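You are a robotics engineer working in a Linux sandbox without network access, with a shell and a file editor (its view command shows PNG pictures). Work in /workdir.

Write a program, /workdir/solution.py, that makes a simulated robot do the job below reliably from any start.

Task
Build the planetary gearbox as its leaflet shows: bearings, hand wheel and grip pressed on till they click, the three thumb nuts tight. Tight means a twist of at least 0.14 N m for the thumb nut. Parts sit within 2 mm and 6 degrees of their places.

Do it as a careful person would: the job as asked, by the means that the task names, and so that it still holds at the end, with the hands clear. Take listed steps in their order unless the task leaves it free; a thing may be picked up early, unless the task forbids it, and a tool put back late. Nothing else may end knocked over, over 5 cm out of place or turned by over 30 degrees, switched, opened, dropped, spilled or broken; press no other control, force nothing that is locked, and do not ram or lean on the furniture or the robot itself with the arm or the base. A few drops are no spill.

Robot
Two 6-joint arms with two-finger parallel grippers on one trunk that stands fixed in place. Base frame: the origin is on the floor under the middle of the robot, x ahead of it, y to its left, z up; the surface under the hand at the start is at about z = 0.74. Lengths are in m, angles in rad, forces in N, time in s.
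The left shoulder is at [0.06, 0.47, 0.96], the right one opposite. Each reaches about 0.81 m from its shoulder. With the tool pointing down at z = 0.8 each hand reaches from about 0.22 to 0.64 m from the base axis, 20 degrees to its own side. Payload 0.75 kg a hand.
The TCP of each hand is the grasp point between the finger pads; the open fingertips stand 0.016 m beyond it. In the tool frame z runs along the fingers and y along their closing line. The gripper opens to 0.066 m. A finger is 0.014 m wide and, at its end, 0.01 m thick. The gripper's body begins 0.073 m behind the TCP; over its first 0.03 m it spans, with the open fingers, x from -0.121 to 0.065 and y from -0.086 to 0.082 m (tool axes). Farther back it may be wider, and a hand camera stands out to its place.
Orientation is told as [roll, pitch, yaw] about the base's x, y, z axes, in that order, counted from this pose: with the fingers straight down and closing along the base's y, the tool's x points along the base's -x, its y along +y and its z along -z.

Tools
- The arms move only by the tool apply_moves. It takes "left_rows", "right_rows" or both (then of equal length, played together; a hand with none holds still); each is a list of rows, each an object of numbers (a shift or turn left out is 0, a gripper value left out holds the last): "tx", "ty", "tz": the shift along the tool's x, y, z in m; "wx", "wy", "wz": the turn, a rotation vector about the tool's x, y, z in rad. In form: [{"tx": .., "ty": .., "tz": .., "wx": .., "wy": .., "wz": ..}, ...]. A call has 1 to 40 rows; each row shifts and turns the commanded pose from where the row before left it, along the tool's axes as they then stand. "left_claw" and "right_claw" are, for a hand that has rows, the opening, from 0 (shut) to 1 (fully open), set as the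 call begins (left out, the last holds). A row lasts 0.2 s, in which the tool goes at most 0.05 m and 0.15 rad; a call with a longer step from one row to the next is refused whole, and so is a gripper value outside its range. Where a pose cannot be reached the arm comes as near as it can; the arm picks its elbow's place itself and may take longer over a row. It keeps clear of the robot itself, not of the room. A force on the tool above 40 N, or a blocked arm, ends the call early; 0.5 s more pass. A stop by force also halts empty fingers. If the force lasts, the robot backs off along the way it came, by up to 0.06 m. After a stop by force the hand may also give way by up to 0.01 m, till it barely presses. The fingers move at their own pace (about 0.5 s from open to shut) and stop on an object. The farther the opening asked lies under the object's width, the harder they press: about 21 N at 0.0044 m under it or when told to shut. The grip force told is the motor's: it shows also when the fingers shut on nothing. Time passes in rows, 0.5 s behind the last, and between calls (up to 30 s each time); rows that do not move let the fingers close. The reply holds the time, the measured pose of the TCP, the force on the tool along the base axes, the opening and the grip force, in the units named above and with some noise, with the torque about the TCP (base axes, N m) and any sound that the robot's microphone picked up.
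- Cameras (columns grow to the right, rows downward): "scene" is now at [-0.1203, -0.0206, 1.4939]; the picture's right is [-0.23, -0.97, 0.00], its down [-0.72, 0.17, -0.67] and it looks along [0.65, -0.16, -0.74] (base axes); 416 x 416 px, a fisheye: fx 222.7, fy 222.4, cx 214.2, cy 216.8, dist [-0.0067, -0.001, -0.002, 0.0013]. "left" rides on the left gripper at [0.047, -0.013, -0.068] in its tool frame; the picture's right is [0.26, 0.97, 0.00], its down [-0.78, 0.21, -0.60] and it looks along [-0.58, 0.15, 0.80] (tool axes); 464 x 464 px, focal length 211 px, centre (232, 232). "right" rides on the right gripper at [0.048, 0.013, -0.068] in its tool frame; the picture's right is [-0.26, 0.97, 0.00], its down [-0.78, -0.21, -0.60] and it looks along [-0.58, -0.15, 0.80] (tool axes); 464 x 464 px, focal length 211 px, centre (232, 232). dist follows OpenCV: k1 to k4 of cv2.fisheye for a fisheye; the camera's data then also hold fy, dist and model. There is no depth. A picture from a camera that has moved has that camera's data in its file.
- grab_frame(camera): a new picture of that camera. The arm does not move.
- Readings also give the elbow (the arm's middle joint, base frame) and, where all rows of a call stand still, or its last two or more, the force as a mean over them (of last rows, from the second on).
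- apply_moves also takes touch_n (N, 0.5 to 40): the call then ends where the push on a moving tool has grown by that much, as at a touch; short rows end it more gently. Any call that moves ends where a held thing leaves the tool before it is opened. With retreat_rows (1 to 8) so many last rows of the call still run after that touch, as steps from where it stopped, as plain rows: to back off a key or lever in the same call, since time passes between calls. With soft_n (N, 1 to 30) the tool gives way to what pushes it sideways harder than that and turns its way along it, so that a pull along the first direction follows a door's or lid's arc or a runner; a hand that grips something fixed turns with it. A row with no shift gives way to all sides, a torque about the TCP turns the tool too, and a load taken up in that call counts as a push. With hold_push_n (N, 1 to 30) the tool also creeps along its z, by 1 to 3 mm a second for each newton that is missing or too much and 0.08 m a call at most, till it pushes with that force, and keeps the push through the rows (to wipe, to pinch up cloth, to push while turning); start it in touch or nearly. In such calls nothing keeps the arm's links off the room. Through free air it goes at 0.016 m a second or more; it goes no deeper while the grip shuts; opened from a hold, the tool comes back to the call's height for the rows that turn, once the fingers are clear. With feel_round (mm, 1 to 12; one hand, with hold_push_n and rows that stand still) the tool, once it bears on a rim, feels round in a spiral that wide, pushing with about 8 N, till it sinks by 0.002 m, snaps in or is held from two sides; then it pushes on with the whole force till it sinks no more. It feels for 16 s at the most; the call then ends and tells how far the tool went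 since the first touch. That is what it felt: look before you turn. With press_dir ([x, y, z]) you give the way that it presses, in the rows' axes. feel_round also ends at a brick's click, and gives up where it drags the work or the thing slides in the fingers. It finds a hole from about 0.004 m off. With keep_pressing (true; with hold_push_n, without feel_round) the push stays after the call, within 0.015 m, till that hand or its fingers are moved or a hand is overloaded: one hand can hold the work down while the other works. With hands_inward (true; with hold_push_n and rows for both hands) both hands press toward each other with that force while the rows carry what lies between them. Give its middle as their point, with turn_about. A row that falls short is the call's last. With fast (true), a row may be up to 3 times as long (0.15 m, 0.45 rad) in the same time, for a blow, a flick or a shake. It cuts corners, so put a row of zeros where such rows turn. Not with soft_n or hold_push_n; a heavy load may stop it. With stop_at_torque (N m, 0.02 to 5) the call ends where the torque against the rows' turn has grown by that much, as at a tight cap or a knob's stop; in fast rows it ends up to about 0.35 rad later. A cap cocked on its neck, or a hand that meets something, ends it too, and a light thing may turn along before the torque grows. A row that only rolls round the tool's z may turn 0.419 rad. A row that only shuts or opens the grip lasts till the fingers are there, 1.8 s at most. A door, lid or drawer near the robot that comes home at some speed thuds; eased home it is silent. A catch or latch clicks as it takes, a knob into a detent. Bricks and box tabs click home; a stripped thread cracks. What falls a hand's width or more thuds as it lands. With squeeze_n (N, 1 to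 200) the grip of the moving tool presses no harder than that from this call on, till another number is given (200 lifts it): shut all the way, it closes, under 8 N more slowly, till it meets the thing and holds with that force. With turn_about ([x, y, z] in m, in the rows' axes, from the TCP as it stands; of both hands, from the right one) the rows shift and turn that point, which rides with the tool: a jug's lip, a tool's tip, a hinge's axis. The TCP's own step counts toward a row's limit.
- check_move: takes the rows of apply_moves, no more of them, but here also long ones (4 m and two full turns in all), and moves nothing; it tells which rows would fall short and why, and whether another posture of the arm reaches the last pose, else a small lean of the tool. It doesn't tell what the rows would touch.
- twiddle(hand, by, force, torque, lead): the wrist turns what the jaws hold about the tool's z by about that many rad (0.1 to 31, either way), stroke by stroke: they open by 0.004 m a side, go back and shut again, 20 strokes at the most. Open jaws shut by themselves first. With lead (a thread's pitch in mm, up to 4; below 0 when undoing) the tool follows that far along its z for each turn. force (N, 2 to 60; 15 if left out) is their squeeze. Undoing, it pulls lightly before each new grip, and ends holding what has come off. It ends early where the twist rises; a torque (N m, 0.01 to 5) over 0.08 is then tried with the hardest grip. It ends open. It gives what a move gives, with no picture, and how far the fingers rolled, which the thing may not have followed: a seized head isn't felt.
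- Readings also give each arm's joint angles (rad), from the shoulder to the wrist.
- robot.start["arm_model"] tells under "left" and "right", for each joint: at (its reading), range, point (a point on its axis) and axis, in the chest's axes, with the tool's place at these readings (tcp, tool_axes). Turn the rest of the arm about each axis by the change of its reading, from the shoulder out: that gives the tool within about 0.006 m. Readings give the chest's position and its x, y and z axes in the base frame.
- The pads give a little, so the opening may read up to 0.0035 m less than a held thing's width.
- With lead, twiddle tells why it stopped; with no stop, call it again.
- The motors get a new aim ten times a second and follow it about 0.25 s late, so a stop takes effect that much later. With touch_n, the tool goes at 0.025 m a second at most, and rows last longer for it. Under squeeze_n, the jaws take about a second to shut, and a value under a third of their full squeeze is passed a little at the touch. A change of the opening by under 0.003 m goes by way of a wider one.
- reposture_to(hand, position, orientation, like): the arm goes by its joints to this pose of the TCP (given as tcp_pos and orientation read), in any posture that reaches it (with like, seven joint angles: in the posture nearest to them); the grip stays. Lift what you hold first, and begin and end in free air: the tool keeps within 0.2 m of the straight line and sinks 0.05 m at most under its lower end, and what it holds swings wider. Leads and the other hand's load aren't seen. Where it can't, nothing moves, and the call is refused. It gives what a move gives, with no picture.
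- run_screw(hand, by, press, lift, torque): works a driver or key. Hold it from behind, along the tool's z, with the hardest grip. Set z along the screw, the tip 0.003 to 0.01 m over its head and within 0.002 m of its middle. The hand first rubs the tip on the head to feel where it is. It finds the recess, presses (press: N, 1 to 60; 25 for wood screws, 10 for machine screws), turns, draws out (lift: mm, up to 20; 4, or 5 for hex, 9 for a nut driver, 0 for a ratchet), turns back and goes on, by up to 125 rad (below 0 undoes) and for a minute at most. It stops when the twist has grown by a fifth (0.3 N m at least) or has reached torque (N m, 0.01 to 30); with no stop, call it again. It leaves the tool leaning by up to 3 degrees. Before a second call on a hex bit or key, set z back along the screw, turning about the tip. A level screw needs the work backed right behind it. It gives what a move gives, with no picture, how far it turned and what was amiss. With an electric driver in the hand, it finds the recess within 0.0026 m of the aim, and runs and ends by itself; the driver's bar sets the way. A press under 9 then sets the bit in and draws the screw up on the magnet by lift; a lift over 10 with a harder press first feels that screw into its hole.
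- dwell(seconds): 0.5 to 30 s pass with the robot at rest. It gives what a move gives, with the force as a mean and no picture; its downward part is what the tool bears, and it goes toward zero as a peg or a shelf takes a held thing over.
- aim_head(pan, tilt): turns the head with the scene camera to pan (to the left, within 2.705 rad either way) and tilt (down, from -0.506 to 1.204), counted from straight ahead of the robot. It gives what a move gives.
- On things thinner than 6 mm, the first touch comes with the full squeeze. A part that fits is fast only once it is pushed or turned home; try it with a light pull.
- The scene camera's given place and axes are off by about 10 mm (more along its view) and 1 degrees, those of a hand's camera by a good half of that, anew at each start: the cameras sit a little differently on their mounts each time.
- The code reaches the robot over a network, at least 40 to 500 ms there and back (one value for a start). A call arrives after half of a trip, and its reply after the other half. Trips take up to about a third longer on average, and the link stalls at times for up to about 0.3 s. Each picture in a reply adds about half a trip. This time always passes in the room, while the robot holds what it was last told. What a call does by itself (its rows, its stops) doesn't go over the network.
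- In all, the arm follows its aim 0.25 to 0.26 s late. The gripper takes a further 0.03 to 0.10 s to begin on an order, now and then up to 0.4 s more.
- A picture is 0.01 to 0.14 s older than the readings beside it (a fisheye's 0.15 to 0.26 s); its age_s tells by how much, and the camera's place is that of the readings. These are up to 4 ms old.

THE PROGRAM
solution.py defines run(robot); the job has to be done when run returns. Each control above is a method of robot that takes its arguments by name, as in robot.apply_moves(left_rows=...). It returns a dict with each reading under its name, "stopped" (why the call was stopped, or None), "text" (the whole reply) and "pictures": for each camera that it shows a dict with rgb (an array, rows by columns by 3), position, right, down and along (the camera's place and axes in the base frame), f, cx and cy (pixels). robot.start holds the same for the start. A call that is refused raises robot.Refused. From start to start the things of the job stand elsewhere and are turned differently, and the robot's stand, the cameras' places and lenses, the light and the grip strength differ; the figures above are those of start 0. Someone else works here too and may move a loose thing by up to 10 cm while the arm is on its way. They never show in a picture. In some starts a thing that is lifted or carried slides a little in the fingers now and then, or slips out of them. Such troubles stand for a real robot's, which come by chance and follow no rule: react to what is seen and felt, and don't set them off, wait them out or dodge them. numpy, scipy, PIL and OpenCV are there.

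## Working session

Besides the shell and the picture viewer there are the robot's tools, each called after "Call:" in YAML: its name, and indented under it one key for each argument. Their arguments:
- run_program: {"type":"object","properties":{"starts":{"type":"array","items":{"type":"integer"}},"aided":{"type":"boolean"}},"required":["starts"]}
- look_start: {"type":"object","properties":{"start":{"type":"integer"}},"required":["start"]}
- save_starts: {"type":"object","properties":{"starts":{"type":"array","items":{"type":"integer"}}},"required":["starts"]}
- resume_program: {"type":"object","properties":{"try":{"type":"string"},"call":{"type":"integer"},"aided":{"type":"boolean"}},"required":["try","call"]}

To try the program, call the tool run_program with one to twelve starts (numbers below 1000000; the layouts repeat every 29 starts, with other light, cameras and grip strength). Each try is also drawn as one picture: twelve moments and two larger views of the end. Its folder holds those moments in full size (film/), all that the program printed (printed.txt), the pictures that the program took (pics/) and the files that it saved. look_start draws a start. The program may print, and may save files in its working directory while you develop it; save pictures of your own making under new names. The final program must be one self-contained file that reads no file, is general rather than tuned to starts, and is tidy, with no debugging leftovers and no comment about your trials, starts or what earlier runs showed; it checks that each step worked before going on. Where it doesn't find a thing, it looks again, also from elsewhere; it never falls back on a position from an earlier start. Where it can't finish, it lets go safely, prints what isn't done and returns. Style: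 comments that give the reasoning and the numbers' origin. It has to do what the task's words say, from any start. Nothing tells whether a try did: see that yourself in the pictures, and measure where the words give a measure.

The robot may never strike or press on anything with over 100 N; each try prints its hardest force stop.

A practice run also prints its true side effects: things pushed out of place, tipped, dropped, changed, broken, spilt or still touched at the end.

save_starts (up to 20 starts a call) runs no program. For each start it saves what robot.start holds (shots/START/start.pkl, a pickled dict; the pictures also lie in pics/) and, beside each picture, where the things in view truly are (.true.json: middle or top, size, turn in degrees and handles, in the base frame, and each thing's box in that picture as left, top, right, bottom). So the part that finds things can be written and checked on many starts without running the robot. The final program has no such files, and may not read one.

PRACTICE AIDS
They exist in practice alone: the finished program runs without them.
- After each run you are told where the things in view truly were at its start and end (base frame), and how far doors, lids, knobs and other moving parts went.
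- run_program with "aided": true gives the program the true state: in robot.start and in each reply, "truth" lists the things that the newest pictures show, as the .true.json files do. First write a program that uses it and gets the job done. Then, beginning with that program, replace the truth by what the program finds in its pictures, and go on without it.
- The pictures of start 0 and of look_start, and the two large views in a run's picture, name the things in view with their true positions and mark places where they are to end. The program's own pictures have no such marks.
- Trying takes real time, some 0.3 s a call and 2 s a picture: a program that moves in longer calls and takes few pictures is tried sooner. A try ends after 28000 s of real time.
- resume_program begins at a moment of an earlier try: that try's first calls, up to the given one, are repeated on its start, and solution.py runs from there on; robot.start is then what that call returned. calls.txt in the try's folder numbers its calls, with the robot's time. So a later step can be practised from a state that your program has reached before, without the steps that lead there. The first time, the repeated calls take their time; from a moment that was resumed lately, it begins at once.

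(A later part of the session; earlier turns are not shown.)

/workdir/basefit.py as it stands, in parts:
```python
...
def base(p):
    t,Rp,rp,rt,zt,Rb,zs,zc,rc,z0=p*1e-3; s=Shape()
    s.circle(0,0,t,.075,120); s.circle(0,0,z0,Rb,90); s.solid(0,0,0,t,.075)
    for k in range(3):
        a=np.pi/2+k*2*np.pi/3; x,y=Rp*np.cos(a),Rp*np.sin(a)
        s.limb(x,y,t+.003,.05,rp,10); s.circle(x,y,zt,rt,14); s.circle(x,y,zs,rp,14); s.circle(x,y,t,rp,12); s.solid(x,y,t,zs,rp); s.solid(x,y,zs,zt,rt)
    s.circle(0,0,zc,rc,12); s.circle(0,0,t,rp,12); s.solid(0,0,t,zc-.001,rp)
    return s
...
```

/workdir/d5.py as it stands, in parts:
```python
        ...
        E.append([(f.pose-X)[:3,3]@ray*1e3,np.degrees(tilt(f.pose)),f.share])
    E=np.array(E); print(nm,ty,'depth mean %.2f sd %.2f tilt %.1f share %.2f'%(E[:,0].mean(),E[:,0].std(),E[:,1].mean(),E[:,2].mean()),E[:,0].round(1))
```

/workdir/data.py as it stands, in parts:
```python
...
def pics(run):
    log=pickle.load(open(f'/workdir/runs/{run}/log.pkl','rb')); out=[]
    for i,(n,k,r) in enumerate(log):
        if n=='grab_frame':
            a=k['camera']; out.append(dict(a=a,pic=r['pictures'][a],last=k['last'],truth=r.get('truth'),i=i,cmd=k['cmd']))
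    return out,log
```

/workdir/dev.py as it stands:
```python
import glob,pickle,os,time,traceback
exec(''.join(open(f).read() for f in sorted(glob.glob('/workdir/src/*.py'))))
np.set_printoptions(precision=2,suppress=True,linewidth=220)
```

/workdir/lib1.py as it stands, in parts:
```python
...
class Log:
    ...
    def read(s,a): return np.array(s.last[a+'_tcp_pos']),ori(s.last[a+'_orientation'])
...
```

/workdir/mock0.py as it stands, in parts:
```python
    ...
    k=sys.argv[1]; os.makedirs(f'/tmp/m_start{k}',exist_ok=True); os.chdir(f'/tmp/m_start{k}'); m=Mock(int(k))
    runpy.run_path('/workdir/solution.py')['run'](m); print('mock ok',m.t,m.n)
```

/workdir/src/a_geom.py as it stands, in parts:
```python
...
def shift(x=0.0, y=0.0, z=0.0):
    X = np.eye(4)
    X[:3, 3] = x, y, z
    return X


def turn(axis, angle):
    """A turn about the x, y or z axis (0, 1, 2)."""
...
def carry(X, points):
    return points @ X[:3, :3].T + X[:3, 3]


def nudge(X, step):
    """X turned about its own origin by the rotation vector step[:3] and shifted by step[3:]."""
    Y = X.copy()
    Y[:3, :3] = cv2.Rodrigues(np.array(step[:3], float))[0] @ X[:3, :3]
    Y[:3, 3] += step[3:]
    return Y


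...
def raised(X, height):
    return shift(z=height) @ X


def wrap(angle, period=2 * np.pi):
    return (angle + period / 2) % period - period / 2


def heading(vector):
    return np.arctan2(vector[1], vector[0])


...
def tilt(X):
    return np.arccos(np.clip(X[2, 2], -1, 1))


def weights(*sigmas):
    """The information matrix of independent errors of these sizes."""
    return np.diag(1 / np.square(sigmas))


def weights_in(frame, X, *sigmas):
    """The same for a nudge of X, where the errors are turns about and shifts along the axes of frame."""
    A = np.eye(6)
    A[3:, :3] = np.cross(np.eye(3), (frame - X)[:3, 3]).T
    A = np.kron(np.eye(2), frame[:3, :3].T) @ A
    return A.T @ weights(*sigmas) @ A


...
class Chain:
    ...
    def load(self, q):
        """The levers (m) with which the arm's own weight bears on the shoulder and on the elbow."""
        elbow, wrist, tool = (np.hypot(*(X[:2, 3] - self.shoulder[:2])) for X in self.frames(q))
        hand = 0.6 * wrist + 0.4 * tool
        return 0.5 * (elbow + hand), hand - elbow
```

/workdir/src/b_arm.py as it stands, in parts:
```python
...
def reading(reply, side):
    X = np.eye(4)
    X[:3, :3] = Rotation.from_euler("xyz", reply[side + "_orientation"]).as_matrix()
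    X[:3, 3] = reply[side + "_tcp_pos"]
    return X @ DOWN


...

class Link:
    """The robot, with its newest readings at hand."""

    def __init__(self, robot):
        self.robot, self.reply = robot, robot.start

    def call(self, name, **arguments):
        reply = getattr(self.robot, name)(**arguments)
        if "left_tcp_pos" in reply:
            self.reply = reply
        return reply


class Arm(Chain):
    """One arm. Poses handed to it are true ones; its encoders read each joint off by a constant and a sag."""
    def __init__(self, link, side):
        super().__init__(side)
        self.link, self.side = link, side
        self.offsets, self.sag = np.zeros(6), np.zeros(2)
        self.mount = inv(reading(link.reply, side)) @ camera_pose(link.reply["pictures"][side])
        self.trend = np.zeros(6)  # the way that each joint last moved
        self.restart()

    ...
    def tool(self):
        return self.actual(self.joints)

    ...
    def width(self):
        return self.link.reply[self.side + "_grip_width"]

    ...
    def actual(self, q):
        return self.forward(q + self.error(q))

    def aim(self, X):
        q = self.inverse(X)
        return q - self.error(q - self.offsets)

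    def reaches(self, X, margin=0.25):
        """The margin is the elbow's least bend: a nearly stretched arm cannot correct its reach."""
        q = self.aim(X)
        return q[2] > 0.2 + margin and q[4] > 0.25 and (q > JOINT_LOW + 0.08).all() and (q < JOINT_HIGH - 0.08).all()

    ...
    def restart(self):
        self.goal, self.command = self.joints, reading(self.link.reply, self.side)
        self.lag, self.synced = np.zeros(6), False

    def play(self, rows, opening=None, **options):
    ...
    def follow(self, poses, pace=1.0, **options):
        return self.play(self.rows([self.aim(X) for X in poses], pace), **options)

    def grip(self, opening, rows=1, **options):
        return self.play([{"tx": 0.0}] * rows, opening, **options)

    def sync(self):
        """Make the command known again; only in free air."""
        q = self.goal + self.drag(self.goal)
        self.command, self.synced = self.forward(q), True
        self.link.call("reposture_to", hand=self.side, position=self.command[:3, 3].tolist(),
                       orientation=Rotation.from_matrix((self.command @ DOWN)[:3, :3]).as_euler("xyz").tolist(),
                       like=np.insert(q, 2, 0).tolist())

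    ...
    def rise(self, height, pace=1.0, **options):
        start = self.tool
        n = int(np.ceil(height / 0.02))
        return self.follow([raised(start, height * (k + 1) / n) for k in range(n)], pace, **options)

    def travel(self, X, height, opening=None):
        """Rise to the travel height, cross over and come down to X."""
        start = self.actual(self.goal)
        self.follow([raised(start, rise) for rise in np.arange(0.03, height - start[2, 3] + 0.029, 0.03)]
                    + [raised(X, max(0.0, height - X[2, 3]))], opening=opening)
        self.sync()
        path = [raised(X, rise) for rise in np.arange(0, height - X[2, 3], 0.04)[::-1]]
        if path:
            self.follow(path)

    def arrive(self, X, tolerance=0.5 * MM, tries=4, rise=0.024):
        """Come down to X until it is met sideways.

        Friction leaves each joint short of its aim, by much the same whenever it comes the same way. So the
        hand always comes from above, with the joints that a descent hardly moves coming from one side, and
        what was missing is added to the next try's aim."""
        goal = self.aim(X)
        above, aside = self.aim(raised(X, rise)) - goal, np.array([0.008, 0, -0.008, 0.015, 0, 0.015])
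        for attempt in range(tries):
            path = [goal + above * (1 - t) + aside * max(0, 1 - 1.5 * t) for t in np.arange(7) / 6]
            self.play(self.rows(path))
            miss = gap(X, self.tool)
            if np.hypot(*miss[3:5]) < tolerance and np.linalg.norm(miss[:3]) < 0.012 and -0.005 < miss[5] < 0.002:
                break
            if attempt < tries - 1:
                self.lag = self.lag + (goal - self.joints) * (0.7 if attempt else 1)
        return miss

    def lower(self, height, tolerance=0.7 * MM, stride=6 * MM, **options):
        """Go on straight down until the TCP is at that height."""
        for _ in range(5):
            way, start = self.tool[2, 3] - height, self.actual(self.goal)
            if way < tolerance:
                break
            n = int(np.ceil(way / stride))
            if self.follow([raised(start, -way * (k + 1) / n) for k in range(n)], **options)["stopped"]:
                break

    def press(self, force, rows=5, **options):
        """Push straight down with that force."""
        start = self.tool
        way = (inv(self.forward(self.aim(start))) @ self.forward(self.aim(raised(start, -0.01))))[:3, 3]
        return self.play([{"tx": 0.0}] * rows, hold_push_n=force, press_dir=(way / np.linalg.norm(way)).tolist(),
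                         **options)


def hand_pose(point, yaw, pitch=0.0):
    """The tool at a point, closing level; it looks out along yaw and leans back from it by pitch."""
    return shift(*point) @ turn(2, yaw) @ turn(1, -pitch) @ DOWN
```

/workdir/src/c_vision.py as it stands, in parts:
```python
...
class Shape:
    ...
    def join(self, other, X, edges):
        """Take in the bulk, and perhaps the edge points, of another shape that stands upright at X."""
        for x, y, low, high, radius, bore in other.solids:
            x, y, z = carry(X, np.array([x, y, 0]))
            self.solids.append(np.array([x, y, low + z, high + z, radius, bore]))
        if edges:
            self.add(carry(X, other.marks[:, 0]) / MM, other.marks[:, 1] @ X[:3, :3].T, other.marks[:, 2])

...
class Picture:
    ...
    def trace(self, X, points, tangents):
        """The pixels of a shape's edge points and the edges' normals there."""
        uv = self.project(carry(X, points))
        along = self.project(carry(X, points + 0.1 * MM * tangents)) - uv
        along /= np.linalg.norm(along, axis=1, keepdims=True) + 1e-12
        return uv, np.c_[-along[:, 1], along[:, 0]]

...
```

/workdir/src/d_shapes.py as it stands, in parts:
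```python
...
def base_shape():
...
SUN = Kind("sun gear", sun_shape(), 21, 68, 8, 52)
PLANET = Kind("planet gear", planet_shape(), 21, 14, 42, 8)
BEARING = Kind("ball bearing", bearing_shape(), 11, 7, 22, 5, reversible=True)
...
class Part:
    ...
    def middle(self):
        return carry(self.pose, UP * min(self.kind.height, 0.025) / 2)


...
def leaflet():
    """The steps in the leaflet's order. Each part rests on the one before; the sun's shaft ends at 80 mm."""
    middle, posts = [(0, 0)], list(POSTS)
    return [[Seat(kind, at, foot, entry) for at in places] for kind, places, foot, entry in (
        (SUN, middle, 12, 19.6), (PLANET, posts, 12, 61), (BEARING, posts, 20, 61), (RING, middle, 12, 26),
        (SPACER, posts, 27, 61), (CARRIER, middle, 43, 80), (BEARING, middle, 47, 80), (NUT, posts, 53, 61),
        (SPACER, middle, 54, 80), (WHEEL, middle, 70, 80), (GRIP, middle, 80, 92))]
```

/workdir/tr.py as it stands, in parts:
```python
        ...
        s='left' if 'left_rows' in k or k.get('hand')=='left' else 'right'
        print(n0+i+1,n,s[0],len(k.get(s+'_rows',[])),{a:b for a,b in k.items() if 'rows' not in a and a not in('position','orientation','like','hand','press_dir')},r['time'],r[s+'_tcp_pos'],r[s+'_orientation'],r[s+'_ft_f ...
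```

```bash
cd /workdir && cat > src/f_plan.py <<'E'


# ---------------------------------------------------------------- what lies where, and how the hands get at it

PAD = np.array([3.0, 0, 10]) * MM  # the middle of the patch with which the fingertips hold a thing
MAT_SIZE = np.array([0.32, 0.70])
YAWS = np.arange(36) * np.pi / 18
PITCHES = np.arange(-12, 18) * 0.05  # farther either way, the gripper's body would come down on the table
BODY = np.array([(x, y, -73) for x in np.linspace(-121, 65, 13) for y in np.linspace(-86, 82, 12)]) * MM


def finger_points(opening, backs=(0, 5, 11, 18, 26, 36, 48, 62)):
    """Points on the fingers (as seen, and at least 14 by 10 mm), so many mm back from the tips."""
    return np.array([(x, side * (opening / MM / 2 + y), 16 - back) for back in backs for side in (-1, 1)
                     for x in np.linspace(min(-7, -0.7 - 0.361 * back), 9.3 + 0.167 * back, 4)
                     for y in np.linspace(0, max(10, 0.52 * back), 3)]) * MM


def tip_height(X):
    return carry(X, finger_points(0, [0]))[:, 2].min()


def lowest(kind, X):
    """The height of a part's lowest point."""
    x, y, low, high, radius, _ = np.array(kind.shape.solids).T
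    return min((carry(X, np.c_[x, y, z])[:, 2] - radius * np.sin(tilt(X))).min() for z in (low, high))


def upright(X):
    return tilt(X) < 0.09


def level(X, height):
    return shift(*X[:2, 3], height) @ turn(2, heading(X[:, 0]))


class Bench:
    """The mat, the gearbox as far as it is built, and the loose parts."""

    def __init__(self):
        self.mat = self.base = None
        self.gearbox, self.fitted, self.loose = base_shape(), [], []

    def add(self, part):
        """Bearings and the carrier have no play on the base, so their edges help to follow it."""
        self.fitted.append(part)
        self.gearbox.join(part.kind.shape, part.pose, edges=part.kind in (BEARING, CARRIER))

    def inside(self, points):
        """How far within the mat's outline points are."""
        return (MAT_SIZE / 2 - np.abs(carry(inv(self.mat), points)[..., :2])).min(-1)

    def floor(self, points):
        return np.where(self.inside(points) > -3 * MM, MAT, TABLE)

    def things(self, but=None):
        return [(self.gearbox, self.base)] + [(part.kind.shape, part.pose) for part in self.loose if part is not but]

    def distance(self, points, but=None):
        return np.min([shape.distance(carry(inv(X), points)) for shape, X in self.things(but)], axis=0)

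    def room(self, X, opening, but=None):
        """The hand's clearance. The body is far from the TCP, where errors are larger, and keeps 4 mm more."""
        body = carry(X, BODY)
        return min(self.distance(carry(X, finger_points(opening)), but).min(),
                   np.minimum(self.distance(body), body[:, 2] - self.floor(body)).min() - 4 * MM)

    def cost(self, arm, X, opening, but=None):
        """How awkward a pose is, in rad of pitch; None if it will not do."""
        if not all(arm.reaches(raised(X, height)) for height in (0, 0.06)):
            return None
        room, q = self.room(X, opening, but), arm.aim(X)
        if room < -1 * MM:  # the points on the fingers overstate them by more than that
            return None
        # The leaflet stands behind the mat and leans back, so the body should not reach far over that edge.
        body = carry(X, BODY)
        beyond = (carry(inv(self.mat), body)[:, 0] - MAT_SIZE[0] / 2 - 0.3 * (body[:, 2] - TABLE)).max()
        return (60 * max(0, 6 * MM - room) + 0.05 * abs(q[5]) + 0.1 * abs(q[3]) + 0.3 * max(0, 0.9 - q[2])
                + 10 * max(0, beyond - 0.04))

    def hold(self, part, point, yaw, pitch, pad):
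        """The tool with its pads at a point of a part, or as near as keeps the fingertips off the ground."""
        X = hand_pose(point, yaw, pitch) @ shift(*-pad)
        tips = carry(X, finger_points(span(part, X) + 0.012, [0]))
        ground = np.maximum(self.floor(tips) + 1.5 * MM, part.pose[2, 3] + 1 * MM if upright(part.pose) else 0)
        return raised(X, max(0.0, (ground - tips[:, 2]).max()))

    def grasps(self, arm, part, pitch, pad=PAD):
        """The (cost, tool pose) of each way to take a part at that pitch, the best first."""
        found = []
        for point, yaw in handles(part):
            X = self.hold(part, point, yaw, pitch, pad)
            cost = self.cost(arm, X, span(part, X) + 0.012, part)
            if cost is not None:
                found.append((cost + abs(X[:3, 1] @ part.pose[:3, 2]), X))
        return sorted(found, key=lambda grasp: grasp[0])

    def place(self, seat):
        return self.base @ seat.pose

    def placing(self, arm, seat, in_hand):
        """The (cost, tool pose) of the best way to bring a part that is held so to its seat, or None."""
        period, found = seat.kind.period, []
        for spin in np.arange(0, 6.28, period) if period else YAWS:
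            X = self.place(seat) @ turn(2, spin) @ inv(in_hand)
            cost = self.cost(arm, raised(X, RELEASE.get(seat.kind, 0)), seat.kind.width + 0.007)
            if cost is not None:
                found.append((cost, X))
        return min(found, key=lambda placing: placing[0], default=None)


RELEASE = {BEARING: 7 * MM}  # its pocket is 6 mm deep and has no room for the fingers


def handles(part):
    """The points at which the fingers may take a part, each with the hand's yaw."""
    kind, X = part.kind, part.pose
    if kind is RING:  # by the rim, teeth and all
        frames = [turn(2, yaw) @ shift(y=side * 0.0612) for yaw in YAWS for side in (-1, 1)]
    elif kind is CARRIER:  # by an arm, between hub and eye
        frames = [turn(2, k * kind.period) @ shift(x=0.022) @ turn(2, flip) for k in range(3) for flip in (0, np.pi)]
    else:  # across the axis; what lies on its side is taken squarely across or by its ends
        yaws = YAWS[::9] if 0.7 < tilt(X) < 2.4 else YAWS
        return [(carry(X, UP * kind.level), heading(X[:, 2]) + yaw) for yaw in yaws]
    return [(carry(X @ frame, UP * kind.level), heading((X @ frame)[:, 0])) for frame in frames]


def span(part, X):
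    """How wide a part is between the fingers of a tool at X."""
    slant = abs(X[:3, 1] @ part.pose[:3, 2])
    return part.kind.width * np.sqrt(1 - slant ** 2) + min(part.kind.height, 0.025) * slant
E
python3 - <<'E'
s=open('src/b_arm.py').read()
s=s.replace('''        self.robot, self.reply = robot, robot.start
''','''        self.robot, self.reply, self.clicks = robot, robot.start, 0
''').replace('''            self.reply = reply
        return reply''','''            self.reply = reply
        heard = [line for line in reply["text"].splitlines() if line.startswith("heard")]
        self.clicks += any("snap" in line or "click" in line for line in heard)
        return reply''')
s=s.replace('''class Link:''','''class Mishap(Exception):
    """Something did not go as planned; the step is begun again from a fresh look."""


class Link:''')
a=s.index('    def travel(')
b=s.index('    def arrive(')
s=s[:a]+'''    def travel(self, X, height, opening=None):
        """Rise to the travel height, cross over and come down to X."""
        start = self.actual(self.goal)
        up = [raised(start, rise) for rise in np.arange(0.03, height - start[2, 3] + 0.029, 0.03)]
        a, b = self.aim(([start] + up)[-1]), self.aim(raised(X, max(0.0, height - X[2, 3])))
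        n = int(np.abs(b - a).max() / 0.4) + 1
        across = [self.actual(a + (b - a) * (k + 1) / n) for k in range(n)]
        self.move(up + [raised(Y, max(0.0, height - Y[2, 3])) for Y in across])
        self.sync()
        down = [raised(X, rise) for rise in np.arange(0, height - X[2, 3], 0.04)[::-1]]
        if down or opening is not None:
            self.move(down or [X], opening=opening)

'''+s[b:]
s=s.replace('''    def grip(self''','''    def move(self, poses, **options):
        """Follow poses on which nothing should stop the hand."""
        stopped = self.follow(poses, **options)["stopped"]
        if stopped:
            raise Mishap(f"the {self.side} arm was stopped: {stopped}")

    def grip(self''')
s=s.replace('''            self.play(self.rows(path))
''','''            self.move([self.actual(q) for q in path])
''')
a=s.index('    def lower(')
b=s.index('    def press(')
s=s[:a]+'''    def sink(self, height, stride=6 * MM):
        """Command one move straight down to that height. The arm is soft: it presses with about 1 N for each mm
        that it is held short."""
        way, start = self.tool[2, 3] - height, self.actual(self.goal)
        n = int(np.ceil(way / stride))
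        if n > 0:
            self.follow([raised(start, -way * (k + 1) / n) for k in range(n)])
        return self.tool[2, 3] - height

    def lower(self, height):
        """Go on down to that height, making up once for what friction holds back."""
        if self.sink(height) > 1 * MM:
            self.sink(height)
        return self.tool[2, 3] - height

'''+s[b:]
open('src/b_arm.py','w').write(s)
E
cat > src/h_job.py <<'E'


# ---------------------------------------------------------------- the job

TRAVEL = 0.93  # what hangs from the hand at this height clears the finished gearbox
HOVER = 10 * MM


class Job:
    def __init__(self, robot):
        self.link, self.bench = Link(robot), Bench()
        self.arms = [Arm(self.link, side) for side in ("left", "right")]
        self.arm = self.held = None  # the arm at work, and its part with the pose in the tool's frame

    def park(self, arm):
        """Out to the arm's own side, clear of the other arm and of the mat's middle."""
        point = np.array([0.33, -0.4 * arm.sense, 0.98])
        arm.travel(hand_pose(point, heading(point - arm.shoulder), 0.3), 0.95)

    def use(self, arm):
        if self.arm not in (None, arm):
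            self.park(self.arm)
        self.arm = arm

    def see_held(self, picture):
        """Find how the part sits in the fingers. The pads fix it across, but it may slide and pivot on them."""
        arm, kind = self.arm, self.held.kind
        if arm.width < 0.5 * min(kind.width, kind.height):
            raise Mishap(f"the {kind.name} is not in the fingers")
        pad, guess = arm.tool @ shift(*PAD), arm.tool @ self.held.pose
        spin = 0.02 if kind is CARRIER else 0.1
        trust = weights_in(pad, guess, 0.015, 0.04, spin, 2 * MM, 0.4 * MM, 2 * MM)
        fit = picture.fit(kind.shape, guess, trust, (8, 6, 4, 3, 2, 2))
        self.held.pose = inv(arm.tool) @ fit.pose
        return fit

    def see_base(self, picture):
        """Follow the base. The pose is kept as this arm sees it here, with what error its calibration has left."""
        bench = self.bench
        others = [(self.held.kind.shape, self.arm.tool @ self.held.pose)] if self.held else []
        fit = picture.fit(bench.gearbox, level(bench.base, MAT), weights(0.002, 0.002, 0.03, 3 * MM, 3 * MM, 0.4 * MM),
                          (8, 6, 4, 3, 2, 2), others)
        bench.base = level(fit.pose, fit.pose[2, 3])
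        return fit

    def observe(self):
        picture = self.arm.look()
        if self.held:
            self.see_held(picture)
        self.see_base(picture)
        return picture

    def aligned(self, seat, X):
        """The tool pose near X at which the held part is in its seat. A tilt under 2 degrees is within both the
        picture's error and the play on a post, and is left alone."""
        have, want = X @ self.held.pose, self.bench.place(seat)
        lean = np.cross(have[:3, 2], UP)
        spin = wrap(heading(want[:, 0]) - heading(have[:, 0]), seat.kind.period) if seat.kind.period else 0
        turned = nudge(have, np.r_[lean * (np.linalg.norm(lean) > 0.035) + UP * spin, want[:3, 3] - have[:3, 3]])
        return turned @ inv(self.held.pose)

    def line_up(self, seat, X, height, tolerance=0.7 * MM):
        """Hover at that height over the seat until the picture shows the part above it."""
        X = self.aligned(seat, X)
        for _ in range(3):
            self.arm.arrive(raised(X, height))
            self.observe()
            X = self.aligned(seat, X)
            if np.hypot(*((X - self.arm.tool) @ self.held.pose)[:2, 3]) < tolerance:
                break
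        return X

    def grasp(self, arm, part, X):
        """Take a part with the tool at X, which follows the part as the closer pictures correct its pose."""
        self.use(arm)
        opening = span(part, X) + 0.012
        arm.travel(raised(X, 0.05), TRAVEL, opening)
        for attempt in range(4):
            before = part.pose
            self.see_loose(arm.look(), part)
            X = follow_part(part, before) @ X
            if attempt and np.hypot(*(X - arm.tool)[:2, 3]) < 1.5 * MM:
                break
            arm.arrive(raised(X, 0.022), 1 * MM)
        arm.lower(X[2, 3])
        arm.grip(0, 3)
        self.held = Part(part.kind, inv(arm.tool) @ part.pose)
        self.bench.loose.remove(part)
        arm.rise(0.04)
        self.see_held(arm.look())

    def see_loose(self, picture, part):
        fit = picture.fit(part.kind.shape, part.pose, weights(0.01, 0.01, 0.05, 4 * MM, 4 * MM, 1.5 * MM),
                          (10, 8, 6, 4, 3, 2, 2), self.bench.things(part))
        part.pose = fit.pose
        return fit


def follow_part(part, before):
    """The level motion of a part's handle since it was thought to be at that pose."""
    a, b = (carry(X, UP * part.kind.level) for X in (before, part.pose))
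    axis = 0 if part.kind.period else 2
    turned = wrap(heading(part.pose[:, axis]) - heading(before[:, axis])) if axis == 0 or tilt(before) > 0.7 else 0
    return shift(*b) @ turn(2, turned) @ shift(*-a)
E
cat > exp2.py <<'E'
from dev import *
import sys
class LogLink(Link):
    def __init__(s,robot): super().__init__(robot); s.n=0; s.truth=robot.start.get('truth'); s.shots=[]; s.trace=[]; s.tag=''
    def call(s,name,**k):
        r=super().call(name,**k); s.n+=1
        if r.get('truth'): s.truth=r['truth']
        s.trace.append((name,k,{a:b for a,b in r.items() if a not in('pictures','truth','arm_model')}))
        extra=[l for l in r['text'].split('\n') if not l.startswith(('left_','right_','time','chest','head','stops so','left joints','right joints'))]
        if name!='grab_frame' and (r['stopped'] or extra): print('  [%d]'%s.n,name,r['stopped'],extra)
        return r
KINDS={'sun gear':SUN,'planet gear':PLANET,'ball bearing':BEARING,'ring gear':RING,'spacer':SPACER,'three-armed carrier':CARRIER,'thumb nut':NUT,'hand wheel':WHEEL,'crank grip':GRIP}
def tpose(t):
    k=KINDS[t['name']]; X=shift(*t['centre'][:2],t['centre'][2]-t['size'][2]/2)@turn(2,np.radians(t['yaw']))
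    return X@turn(2,np.pi/2)@shift(x=-.0094) if k is CARRIER else X
mm=lambda v:(np.asarray(v)*1e3).round(1)
_look=Arm.look
def look(a):
    p=_look(a); j=a.link.job; a.link.shots.append(dict(tag=a.link.tag,n=a.link.n,side=a.side,rgb=p.rgb,camera=p.camera,mount=a.mount,tool=a.tool,width=a.width,truth=a.link.truth,q=a.joints,B=j.bench.base,held=j.held and (j.held.kind.name,j.held.pose),fitted=[(q.kind.name,q.pose) for q in j.bench.fitted])); return p
Arm.look=look
class X(Job):
    def __init__(s,robot,state):
        st=pickle.load(open(state,'rb')); s.link=LogLink(robot); s.link.job=s; s.link.n=st['n']; s.arms=[]; s.bench=b=Bench(); s.arm=s.held=None
        for d in st['arms']:
            a=Arm.__new__(Arm); a.__dict__.update(d); a.link=s.link; s.arms.append(a)
        s.L,s.R=s.arms; by={k.name:k for k in KINDS.values()}
        if 'vars' in st:
            b.base=st['vars']['B']; b.mat=shift(.434,.092,MAT)@turn(2,np.radians(1)); L=leaflet()
            for seat in sum(L[:3],[]): b.add(seat)
            b.loose=[Part(KINDS[t['name']],tpose(t)) for t in st['vars']['T'] if t['name'] in KINDS and np.linalg.norm(t['centre'][:2]-b.base[:2,3])>.07]
        else:
            b.base,b.mat=st['base'],st['mat']; b.loose=[Part(by[n],P) for n,P in st['loose']]
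            for n,P in st['fitted']: b.add(Part(by[n],P))
        s.arm=next((a for a in s.arms if a.tool[2,3]<.95),None)
    def save(s):
        b=s.bench; pickle.dump(dict(n=s.link.n,arms=[{k:v for k,v in a.__dict__.items() if k!='link'} for a in s.arms],base=b.base,mat=b.mat,loose=[(p.kind.name,p.pose) for p in b.loose],fitted=[(p.kind.name,p.pose) for p in b.fitted]),open('state%d.pkl'%s.link.n,'wb')); print('saved',s.link.n,'t',s.link.reply['time'])
    def end(s): pickle.dump((s.link.shots,s.link.trace),open('log.pkl','wb'))
    def true(s,kind,p):
        t=min([t for t in s.link.truth if KINDS.get(t['name']) is kind],key=lambda t:np.linalg.norm(np.array(t['centre'][:2])-p[:2]),default=None); return t and (t['centre'],t['yaw'],t['tilt'])
    def choose(s,seat,pitches=np.arange(0,.75,.1),pad=PAD,arms=None):
        for pitch in pitches:
            out=[]
            for part in s.bench.loose:
                if part.kind is seat.kind:
                    for a in arms or s.arms:
                        for c,G in s.bench.grasps(a,part,pitch,pad)[:4]:
                            p=s.bench.placing(a,seat,inv(G)@part.pose)
                            if p: out.append((c+p[0],a,part,G,p[1]))
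            if out: o=min(out,key=lambda o:o[0]); print('plan',seat.kind.name,o[1].side,'pitch %.1f cost %.2f'%(pitch,o[0])); return o[1:]
    def fetch(s,seat,**k):
        a,part,G,Y=s.choose(seat,**k); s.link.tag=seat.kind.name; s.grasp(a,part,G); print('  held',mm(s.held.pose[:3,3]),'w',a.width,'t',s.link.reply['time'])
        a.travel(raised(s.aligned(seat,Y),seat.entry+.035),TRAVEL); s.observe(); return a,Y
def guard(f):
    def run(robot):
        box=[]; sys.stdout=open('out.txt','w',buffering=1)
        try: f(robot,box)
        except Exception: print(traceback.format_exc()[-900:])
        if box: box[0].end()
        sys.stdout=sys.__stdout__
    return run
E
cat > solution.py <<'E'
import sys; sys.path.insert(0,'/workdir')
from exp2 import *
@guard
def run(robot,box):
    j=X(robot,'/workdir/runs/017_start29/state312.pkl'); box.append(j); b=j.bench; L=leaflet()
    print([(t['name'][:6],t['centre'],t['tilt']) for t in robot.start['truth'] if t['centre'][2]>.765])
    def off(Y): return ((j.arm.tool-Y)@j.held.pose)[:3,3]
    def report(tag,seat,Y):
        j.observe(); Y=j.aligned(seat,Y); o=off(Y); print('   ',tag,'off',mm(o[:2]),'depth %.1f'%((seat.entry-o[2])*1e3),'tilt %.1f'%np.degrees(tilt(j.arm.tool@j.held.pose)),'F',j.link.reply[j.arm.side+'_ft_force'],j.true(seat.kind,Y[:3,3])); return seat.entry-o[2]
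    # ring
    seat=L[3][0]; a,Y=j.fetch(seat)
    for k in range(9):
        c=b.base[:3,3]; Y=shift(*c)@turn(2,np.radians(1.2))@shift(*-c)@Y
        Y=j.line_up(seat,Y,seat.entry+HOVER); P=[t for t in j.link.truth if t['name']=='planet gear']; r=j.true(RING,c)
        ph=[wrap(r[1]+.5-(lambda f:f+wrap(t['yaw']-f,24)/3+4)(np.degrees(heading(np.array(t['centre'])-c))),8) for t in P]; print(j.link.n,'ring try',k,'phase',np.round(ph,1),'off',mm(off(Y)))
        a.sink(Y[2,3]+seat.entry-.006,3*MM); d=report('sunk',seat,Y)
        if d<.004: a.press(4,8); d=report('pressed',seat,Y)
        if d<.004 and k%2: a.press(8,3,feel_round=3); a.restart(); d=report('felt',seat,Y)
        if k>=7 and d>.004: break
        a.rise(.03); a.sync()
    a.lower(Y[2,3]+.001); report('down',seat,Y); a.grip(.021,2); j.held=None; a.rise(.06); j.observe(); print('ring left',j.true(RING,c)); b.add(seat); j.save()
    # spare bearing on a post, off on purpose
    seat=L[2][0]; a,Y=j.fetch(seat); ray=Y[:3,3]-a.shoulder; az=heading(ray)
    for dx,dy in((0,0),(1,0),(-1,0),(0,1),(0,-1),(1.5,0),(-1.5,0),(0,1.7),(2.2,0),(-2.2,0),(0,-2.5)):
        Y=j.line_up(seat,Y,seat.entry+HOVER)
        if dx or dy: a.arrive(raised(shift(*(turn(2,az)[:3,:2]@[dx,dy])*MM)@Y,seat.entry+HOVER))
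        print(j.link.n,'bearing try',dx,dy,'off',mm(off(Y)))
        a.sink(Y[2,3]+seat.entry-.006,3*MM); d=report('sunk',seat,Y)
        if d<.0035: a.press(8,3,feel_round=3); a.restart(); d=report('felt',seat,Y)
        a.rise(.02+max(d,0)); a.sync()
        if tilt(a.tool@j.held.pose)>.3: break
    Z=shift(.47,-.07,MAT+.002)@inv(shift(*(Y@j.held.pose)[:3,3]))@Y; a.travel(raised(Z,.02),TRAVEL); a.lower(Z[2,3]); a.grip(.032,2); j.held=None; a.rise(.05); a.look(); t=j.true(BEARING,Z[:3,3]); print(t); b.loose.append(Part(BEARING,shift(*t[0][:2],MAT))); j.save()
    for seat in L[4]:
        a,Y=j.fetch(seat); Y=j.line_up(seat,Y,seat.entry+HOVER); a.sink(Y[2,3]+seat.entry-.006,3*MM); d=report('sunk',seat,Y)
        if d<.0035: a.press(8,3,feel_round=3); a.restart(); d=report('felt',seat,Y)
        a.lower(Y[2,3]+.002); report('down',seat,Y); a.grip(.021,2); j.held=None; a.rise(.06); j.observe(); print('left',j.true(SPACER,Y[:3,3])); b.add(seat)
    j.save()
    seat=L[5][0]; a,Y=j.fetch(seat); Y=j.line_up(seat,Y,seat.entry+HOVER); a.sink(Y[2,3]+seat.entry-.008,3*MM); report('on shaft',seat,Y)
    a.sink(Y[2,3]+.018+.003,3*MM); report('over posts',seat,Y); a.sink(Y[2,3]+.018-.006,3*MM); d=report('on posts',seat,Y)
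    if d<.0225: a.press(8,3,feel_round=3); a.restart(); d=report('felt',seat,Y)
    a.lower(Y[2,3]+.002); report('down',seat,Y); a.grip(.022,2); j.held=None; a.rise(.06); j.observe(); print('left',j.true(CARRIER,Y[:3,3])); b.add(seat); j.save()
E
cat > mock1.py <<'E'
import sys,pickle,os,runpy
from dev import *
class Mock:
    class Refused(Exception): pass
    def __init__(s,run,n):
        shots,T=pickle.load(open(f'/workdir/runs/{run}/log.pkl','rb')); s.start=dict(pickle.load(open('/workdir/shots/0/start.pkl','rb'))); s.t=0
        s.start.update([r for _,_,r in T[:n] if 'left_tcp_pos' in r][-1]); s.start['truth']=[t for q in shots[::-1] if q['n']<=n for t in q['truth']][:200]; s.start['stopped']=None; s.start['text']=''
        s.X={a:reading(s.start,a) for a in('left','right')}
        for p in s.start['pictures'].values(): p['rgb']=p['rgb']*0
    def rep(s):
        r=dict(s.start); r['time']=s.t
        for a,X in s.X.items(): r[a+'_tcp_pos']=list(X[:3,3]); r[a+'_orientation']=list(Rotation.from_matrix((X@DOWN)[:3,:3]).as_euler('xyz')); r[a+'_grip_width']=.03
        return r
    def apply_moves(s,**k):
        for a in s.X:
            rows=k.get(a+'_rows',[]); assert len(rows)<=40 and (len(rows) or a+'_rows' not in k)
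            for r in rows:
                t=np.array([r.get(x,0) for x in('tx','ty','tz')]); w=np.array([r.get(x,0) for x in('wx','wy','wz')]); assert np.linalg.norm(t)<=.05 and np.linalg.norm(w)<=.15
                s.X[a]=s.X[a]@nudge(np.eye(4),np.r_[w,t]); s.t+=.2
        s.t+=.7; return s.rep()
    def __getattr__(s,n):
        def f(**k): s.t+=k.get('seconds',.5); return s.rep()
        return f
os.makedirs('/tmp/m_start0',exist_ok=True); os.chdir('/tmp/m_start0'); m=Mock(sys.argv[1],int(sys.argv[2])); runpy.run_path('/workdir/solution.py')['run'](m); print('mock ok',m.t)
E
time python3 mock1.py 017_start29 312; grep "plan\|Error\|File" /tmp/m_start0/out.txt; tail -4 /tmp/m_start0/out.txt | cut -c1-200
```

```text
mock ok 377.69999999999163
[('gearbo', [0.338, 0.11, 0.778], 0), ('sun ge', [0.337, 0.11, 0.794], 0), ('planet', [0.305, 0.092, 0.767], 0), ('planet', [0.338, 0.148, 0.767], 0), ('planet', [0.37, 0.091, 0.767], 0), ('ball b', [0.338, 0.148, 0.772], 0), ('ball b', [0.37, 0.091, 0.772], 0), ('ball b', [0.305, 0.092, 0.772], 0), ('gearbo', [0.338, 0.11, 0.778], 0), ('sun ge', [0.337, 0.11, 0.794], 0), ('planet', [0.305, 0.092, 0.767], 0), ('planet', [0.338, 0.147, 0.767], 0), ('planet', [0.37, 0.091, 0.767], 0), ('ball b', [0.338, 0.147, 0.772], 0), ('ball b', [0.37, 0.091, 0.772], 0), ('ball b', [0.305, 0.092, 0.772], 0), ('gearbo', [0.337, 0.11, 0.778], 0), ('sun ge', [0.337, 0.11, 0.794], 0), ('planet', [0.305, 0.092, 0.767], 0), ('planet', [0.338, 0.147, 0.767], 0), ('planet', [0.37, 0.091, 0.767], 0), ('ball b', [0.338, 0.147, 0.772], 0), ('ball b', [0.37, 0.091, 0.772], 0), ('ball b', [0.305, 0.092, 0.772], 0), ('gearbo', [0.337, 0.11, 0.778], 0), ('sun ge', [0.337, 0.11, 0.794], 0), ('planet', [0.305, 0.092, 0.767], 0), ('planet', [0.338, 0.148, 0.767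], 0), ('planet', [0.37, 0.091, 0.767], 0), ('ball b', [0.338, 0.148, 0.773], 0), ('ball b', [0.37, 0.091, 0.772], 0), ('ball b', [0.305, 0.092, 0.772], 0), ('gearbo', [0.337, 0.11, 0.778], 0), ('sun ge', [0.337, 0.11, 0.794], 0), ('planet', [0.305, 0.092, 0.767], 0), ('planet', [0.339, 0.147, 0.767], 0), ('planet', [0.37, 0.091, 0.767], 0), ('ball b', [0.338, 0.148, 0.78], 1), ('ball b', [0.37, 0.091, 0.772], 0), ('ball b', [0.305, 0.092, 0.772], 0), ('gearbo', [0.337, 0.11, 0.778], 0), ('sun ge', [0.337, 0.11, 0.794], 0), ('planet', [0.305, 0.092, 0.767], 0), ('planet', [0.339, 0.147, 0.767], 0), ('planet', [0.37, 0.091, 0.767], 0), ('ball b', [0.338, 0.148, 0.809], 1), ('ball b', [0.37, 0.091, 0.772], 0), ('ball b', [0.305, 0.092, 0.772], 0), ('gearbo', [0.337, 0.11, 0.778], 0), ('sun ge', [0.337, 0.11, 0.794], 0), ('planet', [0.305, 0.092, 0.767], 0), ('planet', [0.339, 0.147, 0.767], 0), ('planet', [0.37, 0.091, 0.767], 0), ('ball b', [0.338, 0.148, 0.822], 1), ('ball b', [0.37, 0.091, 0.772], 0), ('ball b', [0.305, 0.092, 0.772], 0), ('gearbo', [0.337, 0.11, 0.778], 0), ('sun ge', [0.337, 0.11, 0.794], 0), ('planet', [0.305, 0.092, 0.767], 0), ('planet', [0.339, 0.147, 0.767], 0), ('planet', [0.37, 0.091, 0.767], 0), ('ball b', [0.405, -0.091, 0.81], 1), ('ball b', [0.37, 0.091, 0.772], 0), ('ball b', [0.305, 0.092, 0.772], 0), ('gearbo', [0.337, 0.11, 0.778], 0), ('sun ge', [0.337, 0.11, 0.794], 0), ('planet', [0.305, 0.092, 0.767], 0), ('planet', [0.339, 0.147, 0.767], 0), ('planet', [0.37, 0.091, 0.767], 0), ('ball b', [0.37, 0.091, 0.772], 0), ('ball b', [0.305, 0.092, 0.772], 0), ('gearbo', [0.337, 0.11, 0.778], 0), ('sun ge', [0.337, 0.11, 0.794], 0), ('planet', [0.305, 0.092, 0.767], 0), ('planet', [0.339, 0.147, 0.767], 0), ('planet', [0.37, 0.091, 0.767],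 0), ('ball b', [0.37, 0.091, 0.772], 0), ('ball b', [0.305, 0.092, 0.772], 0), ('gearbo', [0.337, 0.11, 0.778], 0), ('sun ge', [0.337, 0.11, 0.794], 0), ('planet', [0.305, 0.092, 0.767], 0), ('planet', [0.339, 0.147, 0.767], 0), ('planet', [0.37, 0.091, 0.767], 0), ('ball b', [0.37, 0.091, 0.772], 0), ('ball b', [0.305, 0.092, 0.772], 0), ('gearbo', [0.337, 0.11, 0.778], 0), ('sun ge', [0.337, 0.11, 0.794], 0), ('planet', [0.305, 0.092, 0.767], 0), ('planet', [0.339, 0.147, 0.767], 0), ('planet', [0.37, 0.091, 0.767], 0), ('ball b', [0.37, 0.091, 0.772], 0), ('ball b', [0.305, 0.092, 0.772], 0), ('gearbo', [0.337, 0.11, 0.778], 0), ('sun ge', [0.337, 0.11, 0.794], 0), ('planet', [0.305, 0.092, 0.767], 0), ('planet', [0.339, 0.147, 0.767], 0), ('planet', [0.37, 0.091, 0.767], 0)]
plan ring gear left pitch 0.0 cost 0.26
plan ball bearing left pitch 0.2 cost 0.31
plan spacer left pitch 0.0 cost 0.20
plan spacer right pitch 0.2 cost 0.28
plan spacer right pitch 0.3 cost 0.33
plan carrier left pitch 0.4 cost 0.14
  [581] apply_moves None ['']
  [582] apply_moves None ['']
left ([0.536, 0.051, 0.753], 113.0, 0)
saved 583 t 377.69999999999163
real	0m11.250s
user	0m10.463s
sys	0m0.856s
```

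```bash
cd /workdir && ls && wc -l src/*.py exp2.py solution.py dev.py && cat solution.py
```

```text
__pycache__
an1.py
an2.py
an3.py
an4.py
an5.py
an6.py
an7.py
basefit.pkl
basefit.py
basefit2.pkl
basefit2.py
basep.npy
crop.py
d2.py
d3.py
d4.py
d5.py
data.py
dev.py
dims.py
ev.py
exp.py
exp2.py
fing.npz
fing.py
fing2.py
fing3.py
kin.py
kinfit.py
lib0.py
lib1.py
mock0.py
mock1.py
mont.py
pics
plot.py
runs
shots
shots_view.py
shp.py
solution.py
src
start0
t1.py
t2.py
t3.py
tile.py
tomo.py
tr.py
v
  129 src/a_geom.py
  225 src/b_arm.py
  225 src/c_vision.py
  172 src/d_shapes.py
   50 src/e_calib.py
  131 src/f_plan.py
  104 src/h_job.py
   60 exp2.py
   41 solution.py
    3 dev.py
 1140 total
import sys; sys.path.insert(0,'/workdir')
from exp2 import *
@guard
def run(robot,box):
    j=X(robot,'/workdir/runs/017_start29/state312.pkl'); box.append(j); b=j.bench; L=leaflet()
    print([(t['name'][:6],t['centre'],t['tilt']) for t in robot.start['truth'] if t['centre'][2]>.765])
    def off(Y): return ((j.arm.tool-Y)@j.held.pose)[:3,3]
    def report(tag,seat,Y):
        j.observe(); Y=j.aligned(seat,Y); o=off(Y); print('   ',tag,'off',mm(o[:2]),'depth %.1f'%((seat.entry-o[2])*1e3),'tilt %.1f'%np.degrees(tilt(j.arm.tool@j.held.pose)),'F',j.link.reply[j.arm.side+'_ft_force'],j.true(seat.kind,Y[:3,3])); return seat.entry-o[2]
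    # ring
    seat=L[3][0]; a,Y=j.fetch(seat)
    for k in range(9):
        c=b.base[:3,3]; Y=shift(*c)@turn(2,np.radians(1.2))@shift(*-c)@Y
        Y=j.line_up(seat,Y,seat.entry+HOVER); P=[t for t in j.link.truth if t['name']=='planet gear']; r=j.true(RING,c)
        ph=[wrap(r[1]+.5-(lambda f:f+wrap(t['yaw']-f,24)/3+4)(np.degrees(heading(np.array(t['centre'])-c))),8) for t in P]; print(j.link.n,'ring try',k,'phase',np.round(ph,1),'off',mm(off(Y)))
        a.sink(Y[2,3]+seat.entry-.006,3*MM); d=report('sunk',seat,Y)
        if d<.004: a.press(4,8); d=report('pressed',seat,Y)
        if d<.004 and k%2: a.press(8,3,feel_round=3); a.restart(); d=report('felt',seat,Y)
        if k>=7 and d>.004: break
        a.rise(.03); a.sync()
    a.lower(Y[2,3]+.001); report('down',seat,Y); a.grip(.021,2); j.held=None; a.rise(.06); j.observe(); print('ring left',j.true(RING,c)); b.add(seat); j.save()
    # spare bearing on a post, off on purpose
    seat=L[2][0]; a,Y=j.fetch(seat); ray=Y[:3,3]-a.shoulder; az=heading(ray)
    for dx,dy in((0,0),(1,0),(-1,0),(0,1),(0,-1),(1.5,0),(-1.5,0),(0,1.7),(2.2,0),(-2.2,0),(0,-2.5)):
        Y=j.line_up(seat,Y,seat.entry+HOVER)
        if dx or dy: a.arrive(raised(shift(*(turn(2,az)[:3,:2]@[dx,dy])*MM)@Y,seat.entry+HOVER))
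        print(j.link.n,'bearing try',dx,dy,'off',mm(off(Y)))
        a.sink(Y[2,3]+seat.entry-.006,3*MM); d=report('sunk',seat,Y)
        if d<.0035: a.press(8,3,feel_round=3); a.restart(); d=report('felt',seat,Y)
        a.rise(.02+max(d,0)); a.sync()
        if tilt(a.tool@j.held.pose)>.3: break
    Z=shift(.47,-.07,MAT+.002)@inv(shift(*(Y@j.held.pose)[:3,3]))@Y; a.travel(raised(Z,.02),TRAVEL); a.lower(Z[2,3]); a.grip(.032,2); j.held=None; a.rise(.05); a.look(); t=j.true(BEARING,Z[:3,3]); print(t); b.loose.append(Part(BEARING,shift(*t[0][:2],MAT))); j.save()
    for seat in L[4]:
        a,Y=j.fetch(seat); Y=j.line_up(seat,Y,seat.entry+HOVER); a.sink(Y[2,3]+seat.entry-.006,3*MM); d=report('sunk',seat,Y)
        if d<.0035: a.press(8,3,feel_round=3); a.restart(); d=report('felt',seat,Y)
        a.lower(Y[2,3]+.002); report('down',seat,Y); a.grip(.021,2); j.held=None; a.rise(.06); j.observe(); print('left',j.true(SPACER,Y[:3,3])); b.add(seat)
    j.save()
    seat=L[5][0]; a,Y=j.fetch(seat); Y=j.line_up(seat,Y,seat.entry+HOVER); a.sink(Y[2,3]+seat.entry-.008,3*MM); report('on shaft',seat,Y)
    a.sink(Y[2,3]+.018+.003,3*MM); report('over posts',seat,Y); a.sink(Y[2,3]+.018-.006,3*MM); d=report('on posts',seat,Y)
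    if d<.0225: a.press(8,3,feel_round=3); a.restart(); d=report('felt',seat,Y)
    a.lower(Y[2,3]+.002); report('down',seat,Y); a.grip(.022,2); j.held=None; a.rise(.06); j.observe(); print('left',j.true(CARRIER,Y[:3,3])); b.add(seat); j.save()
```

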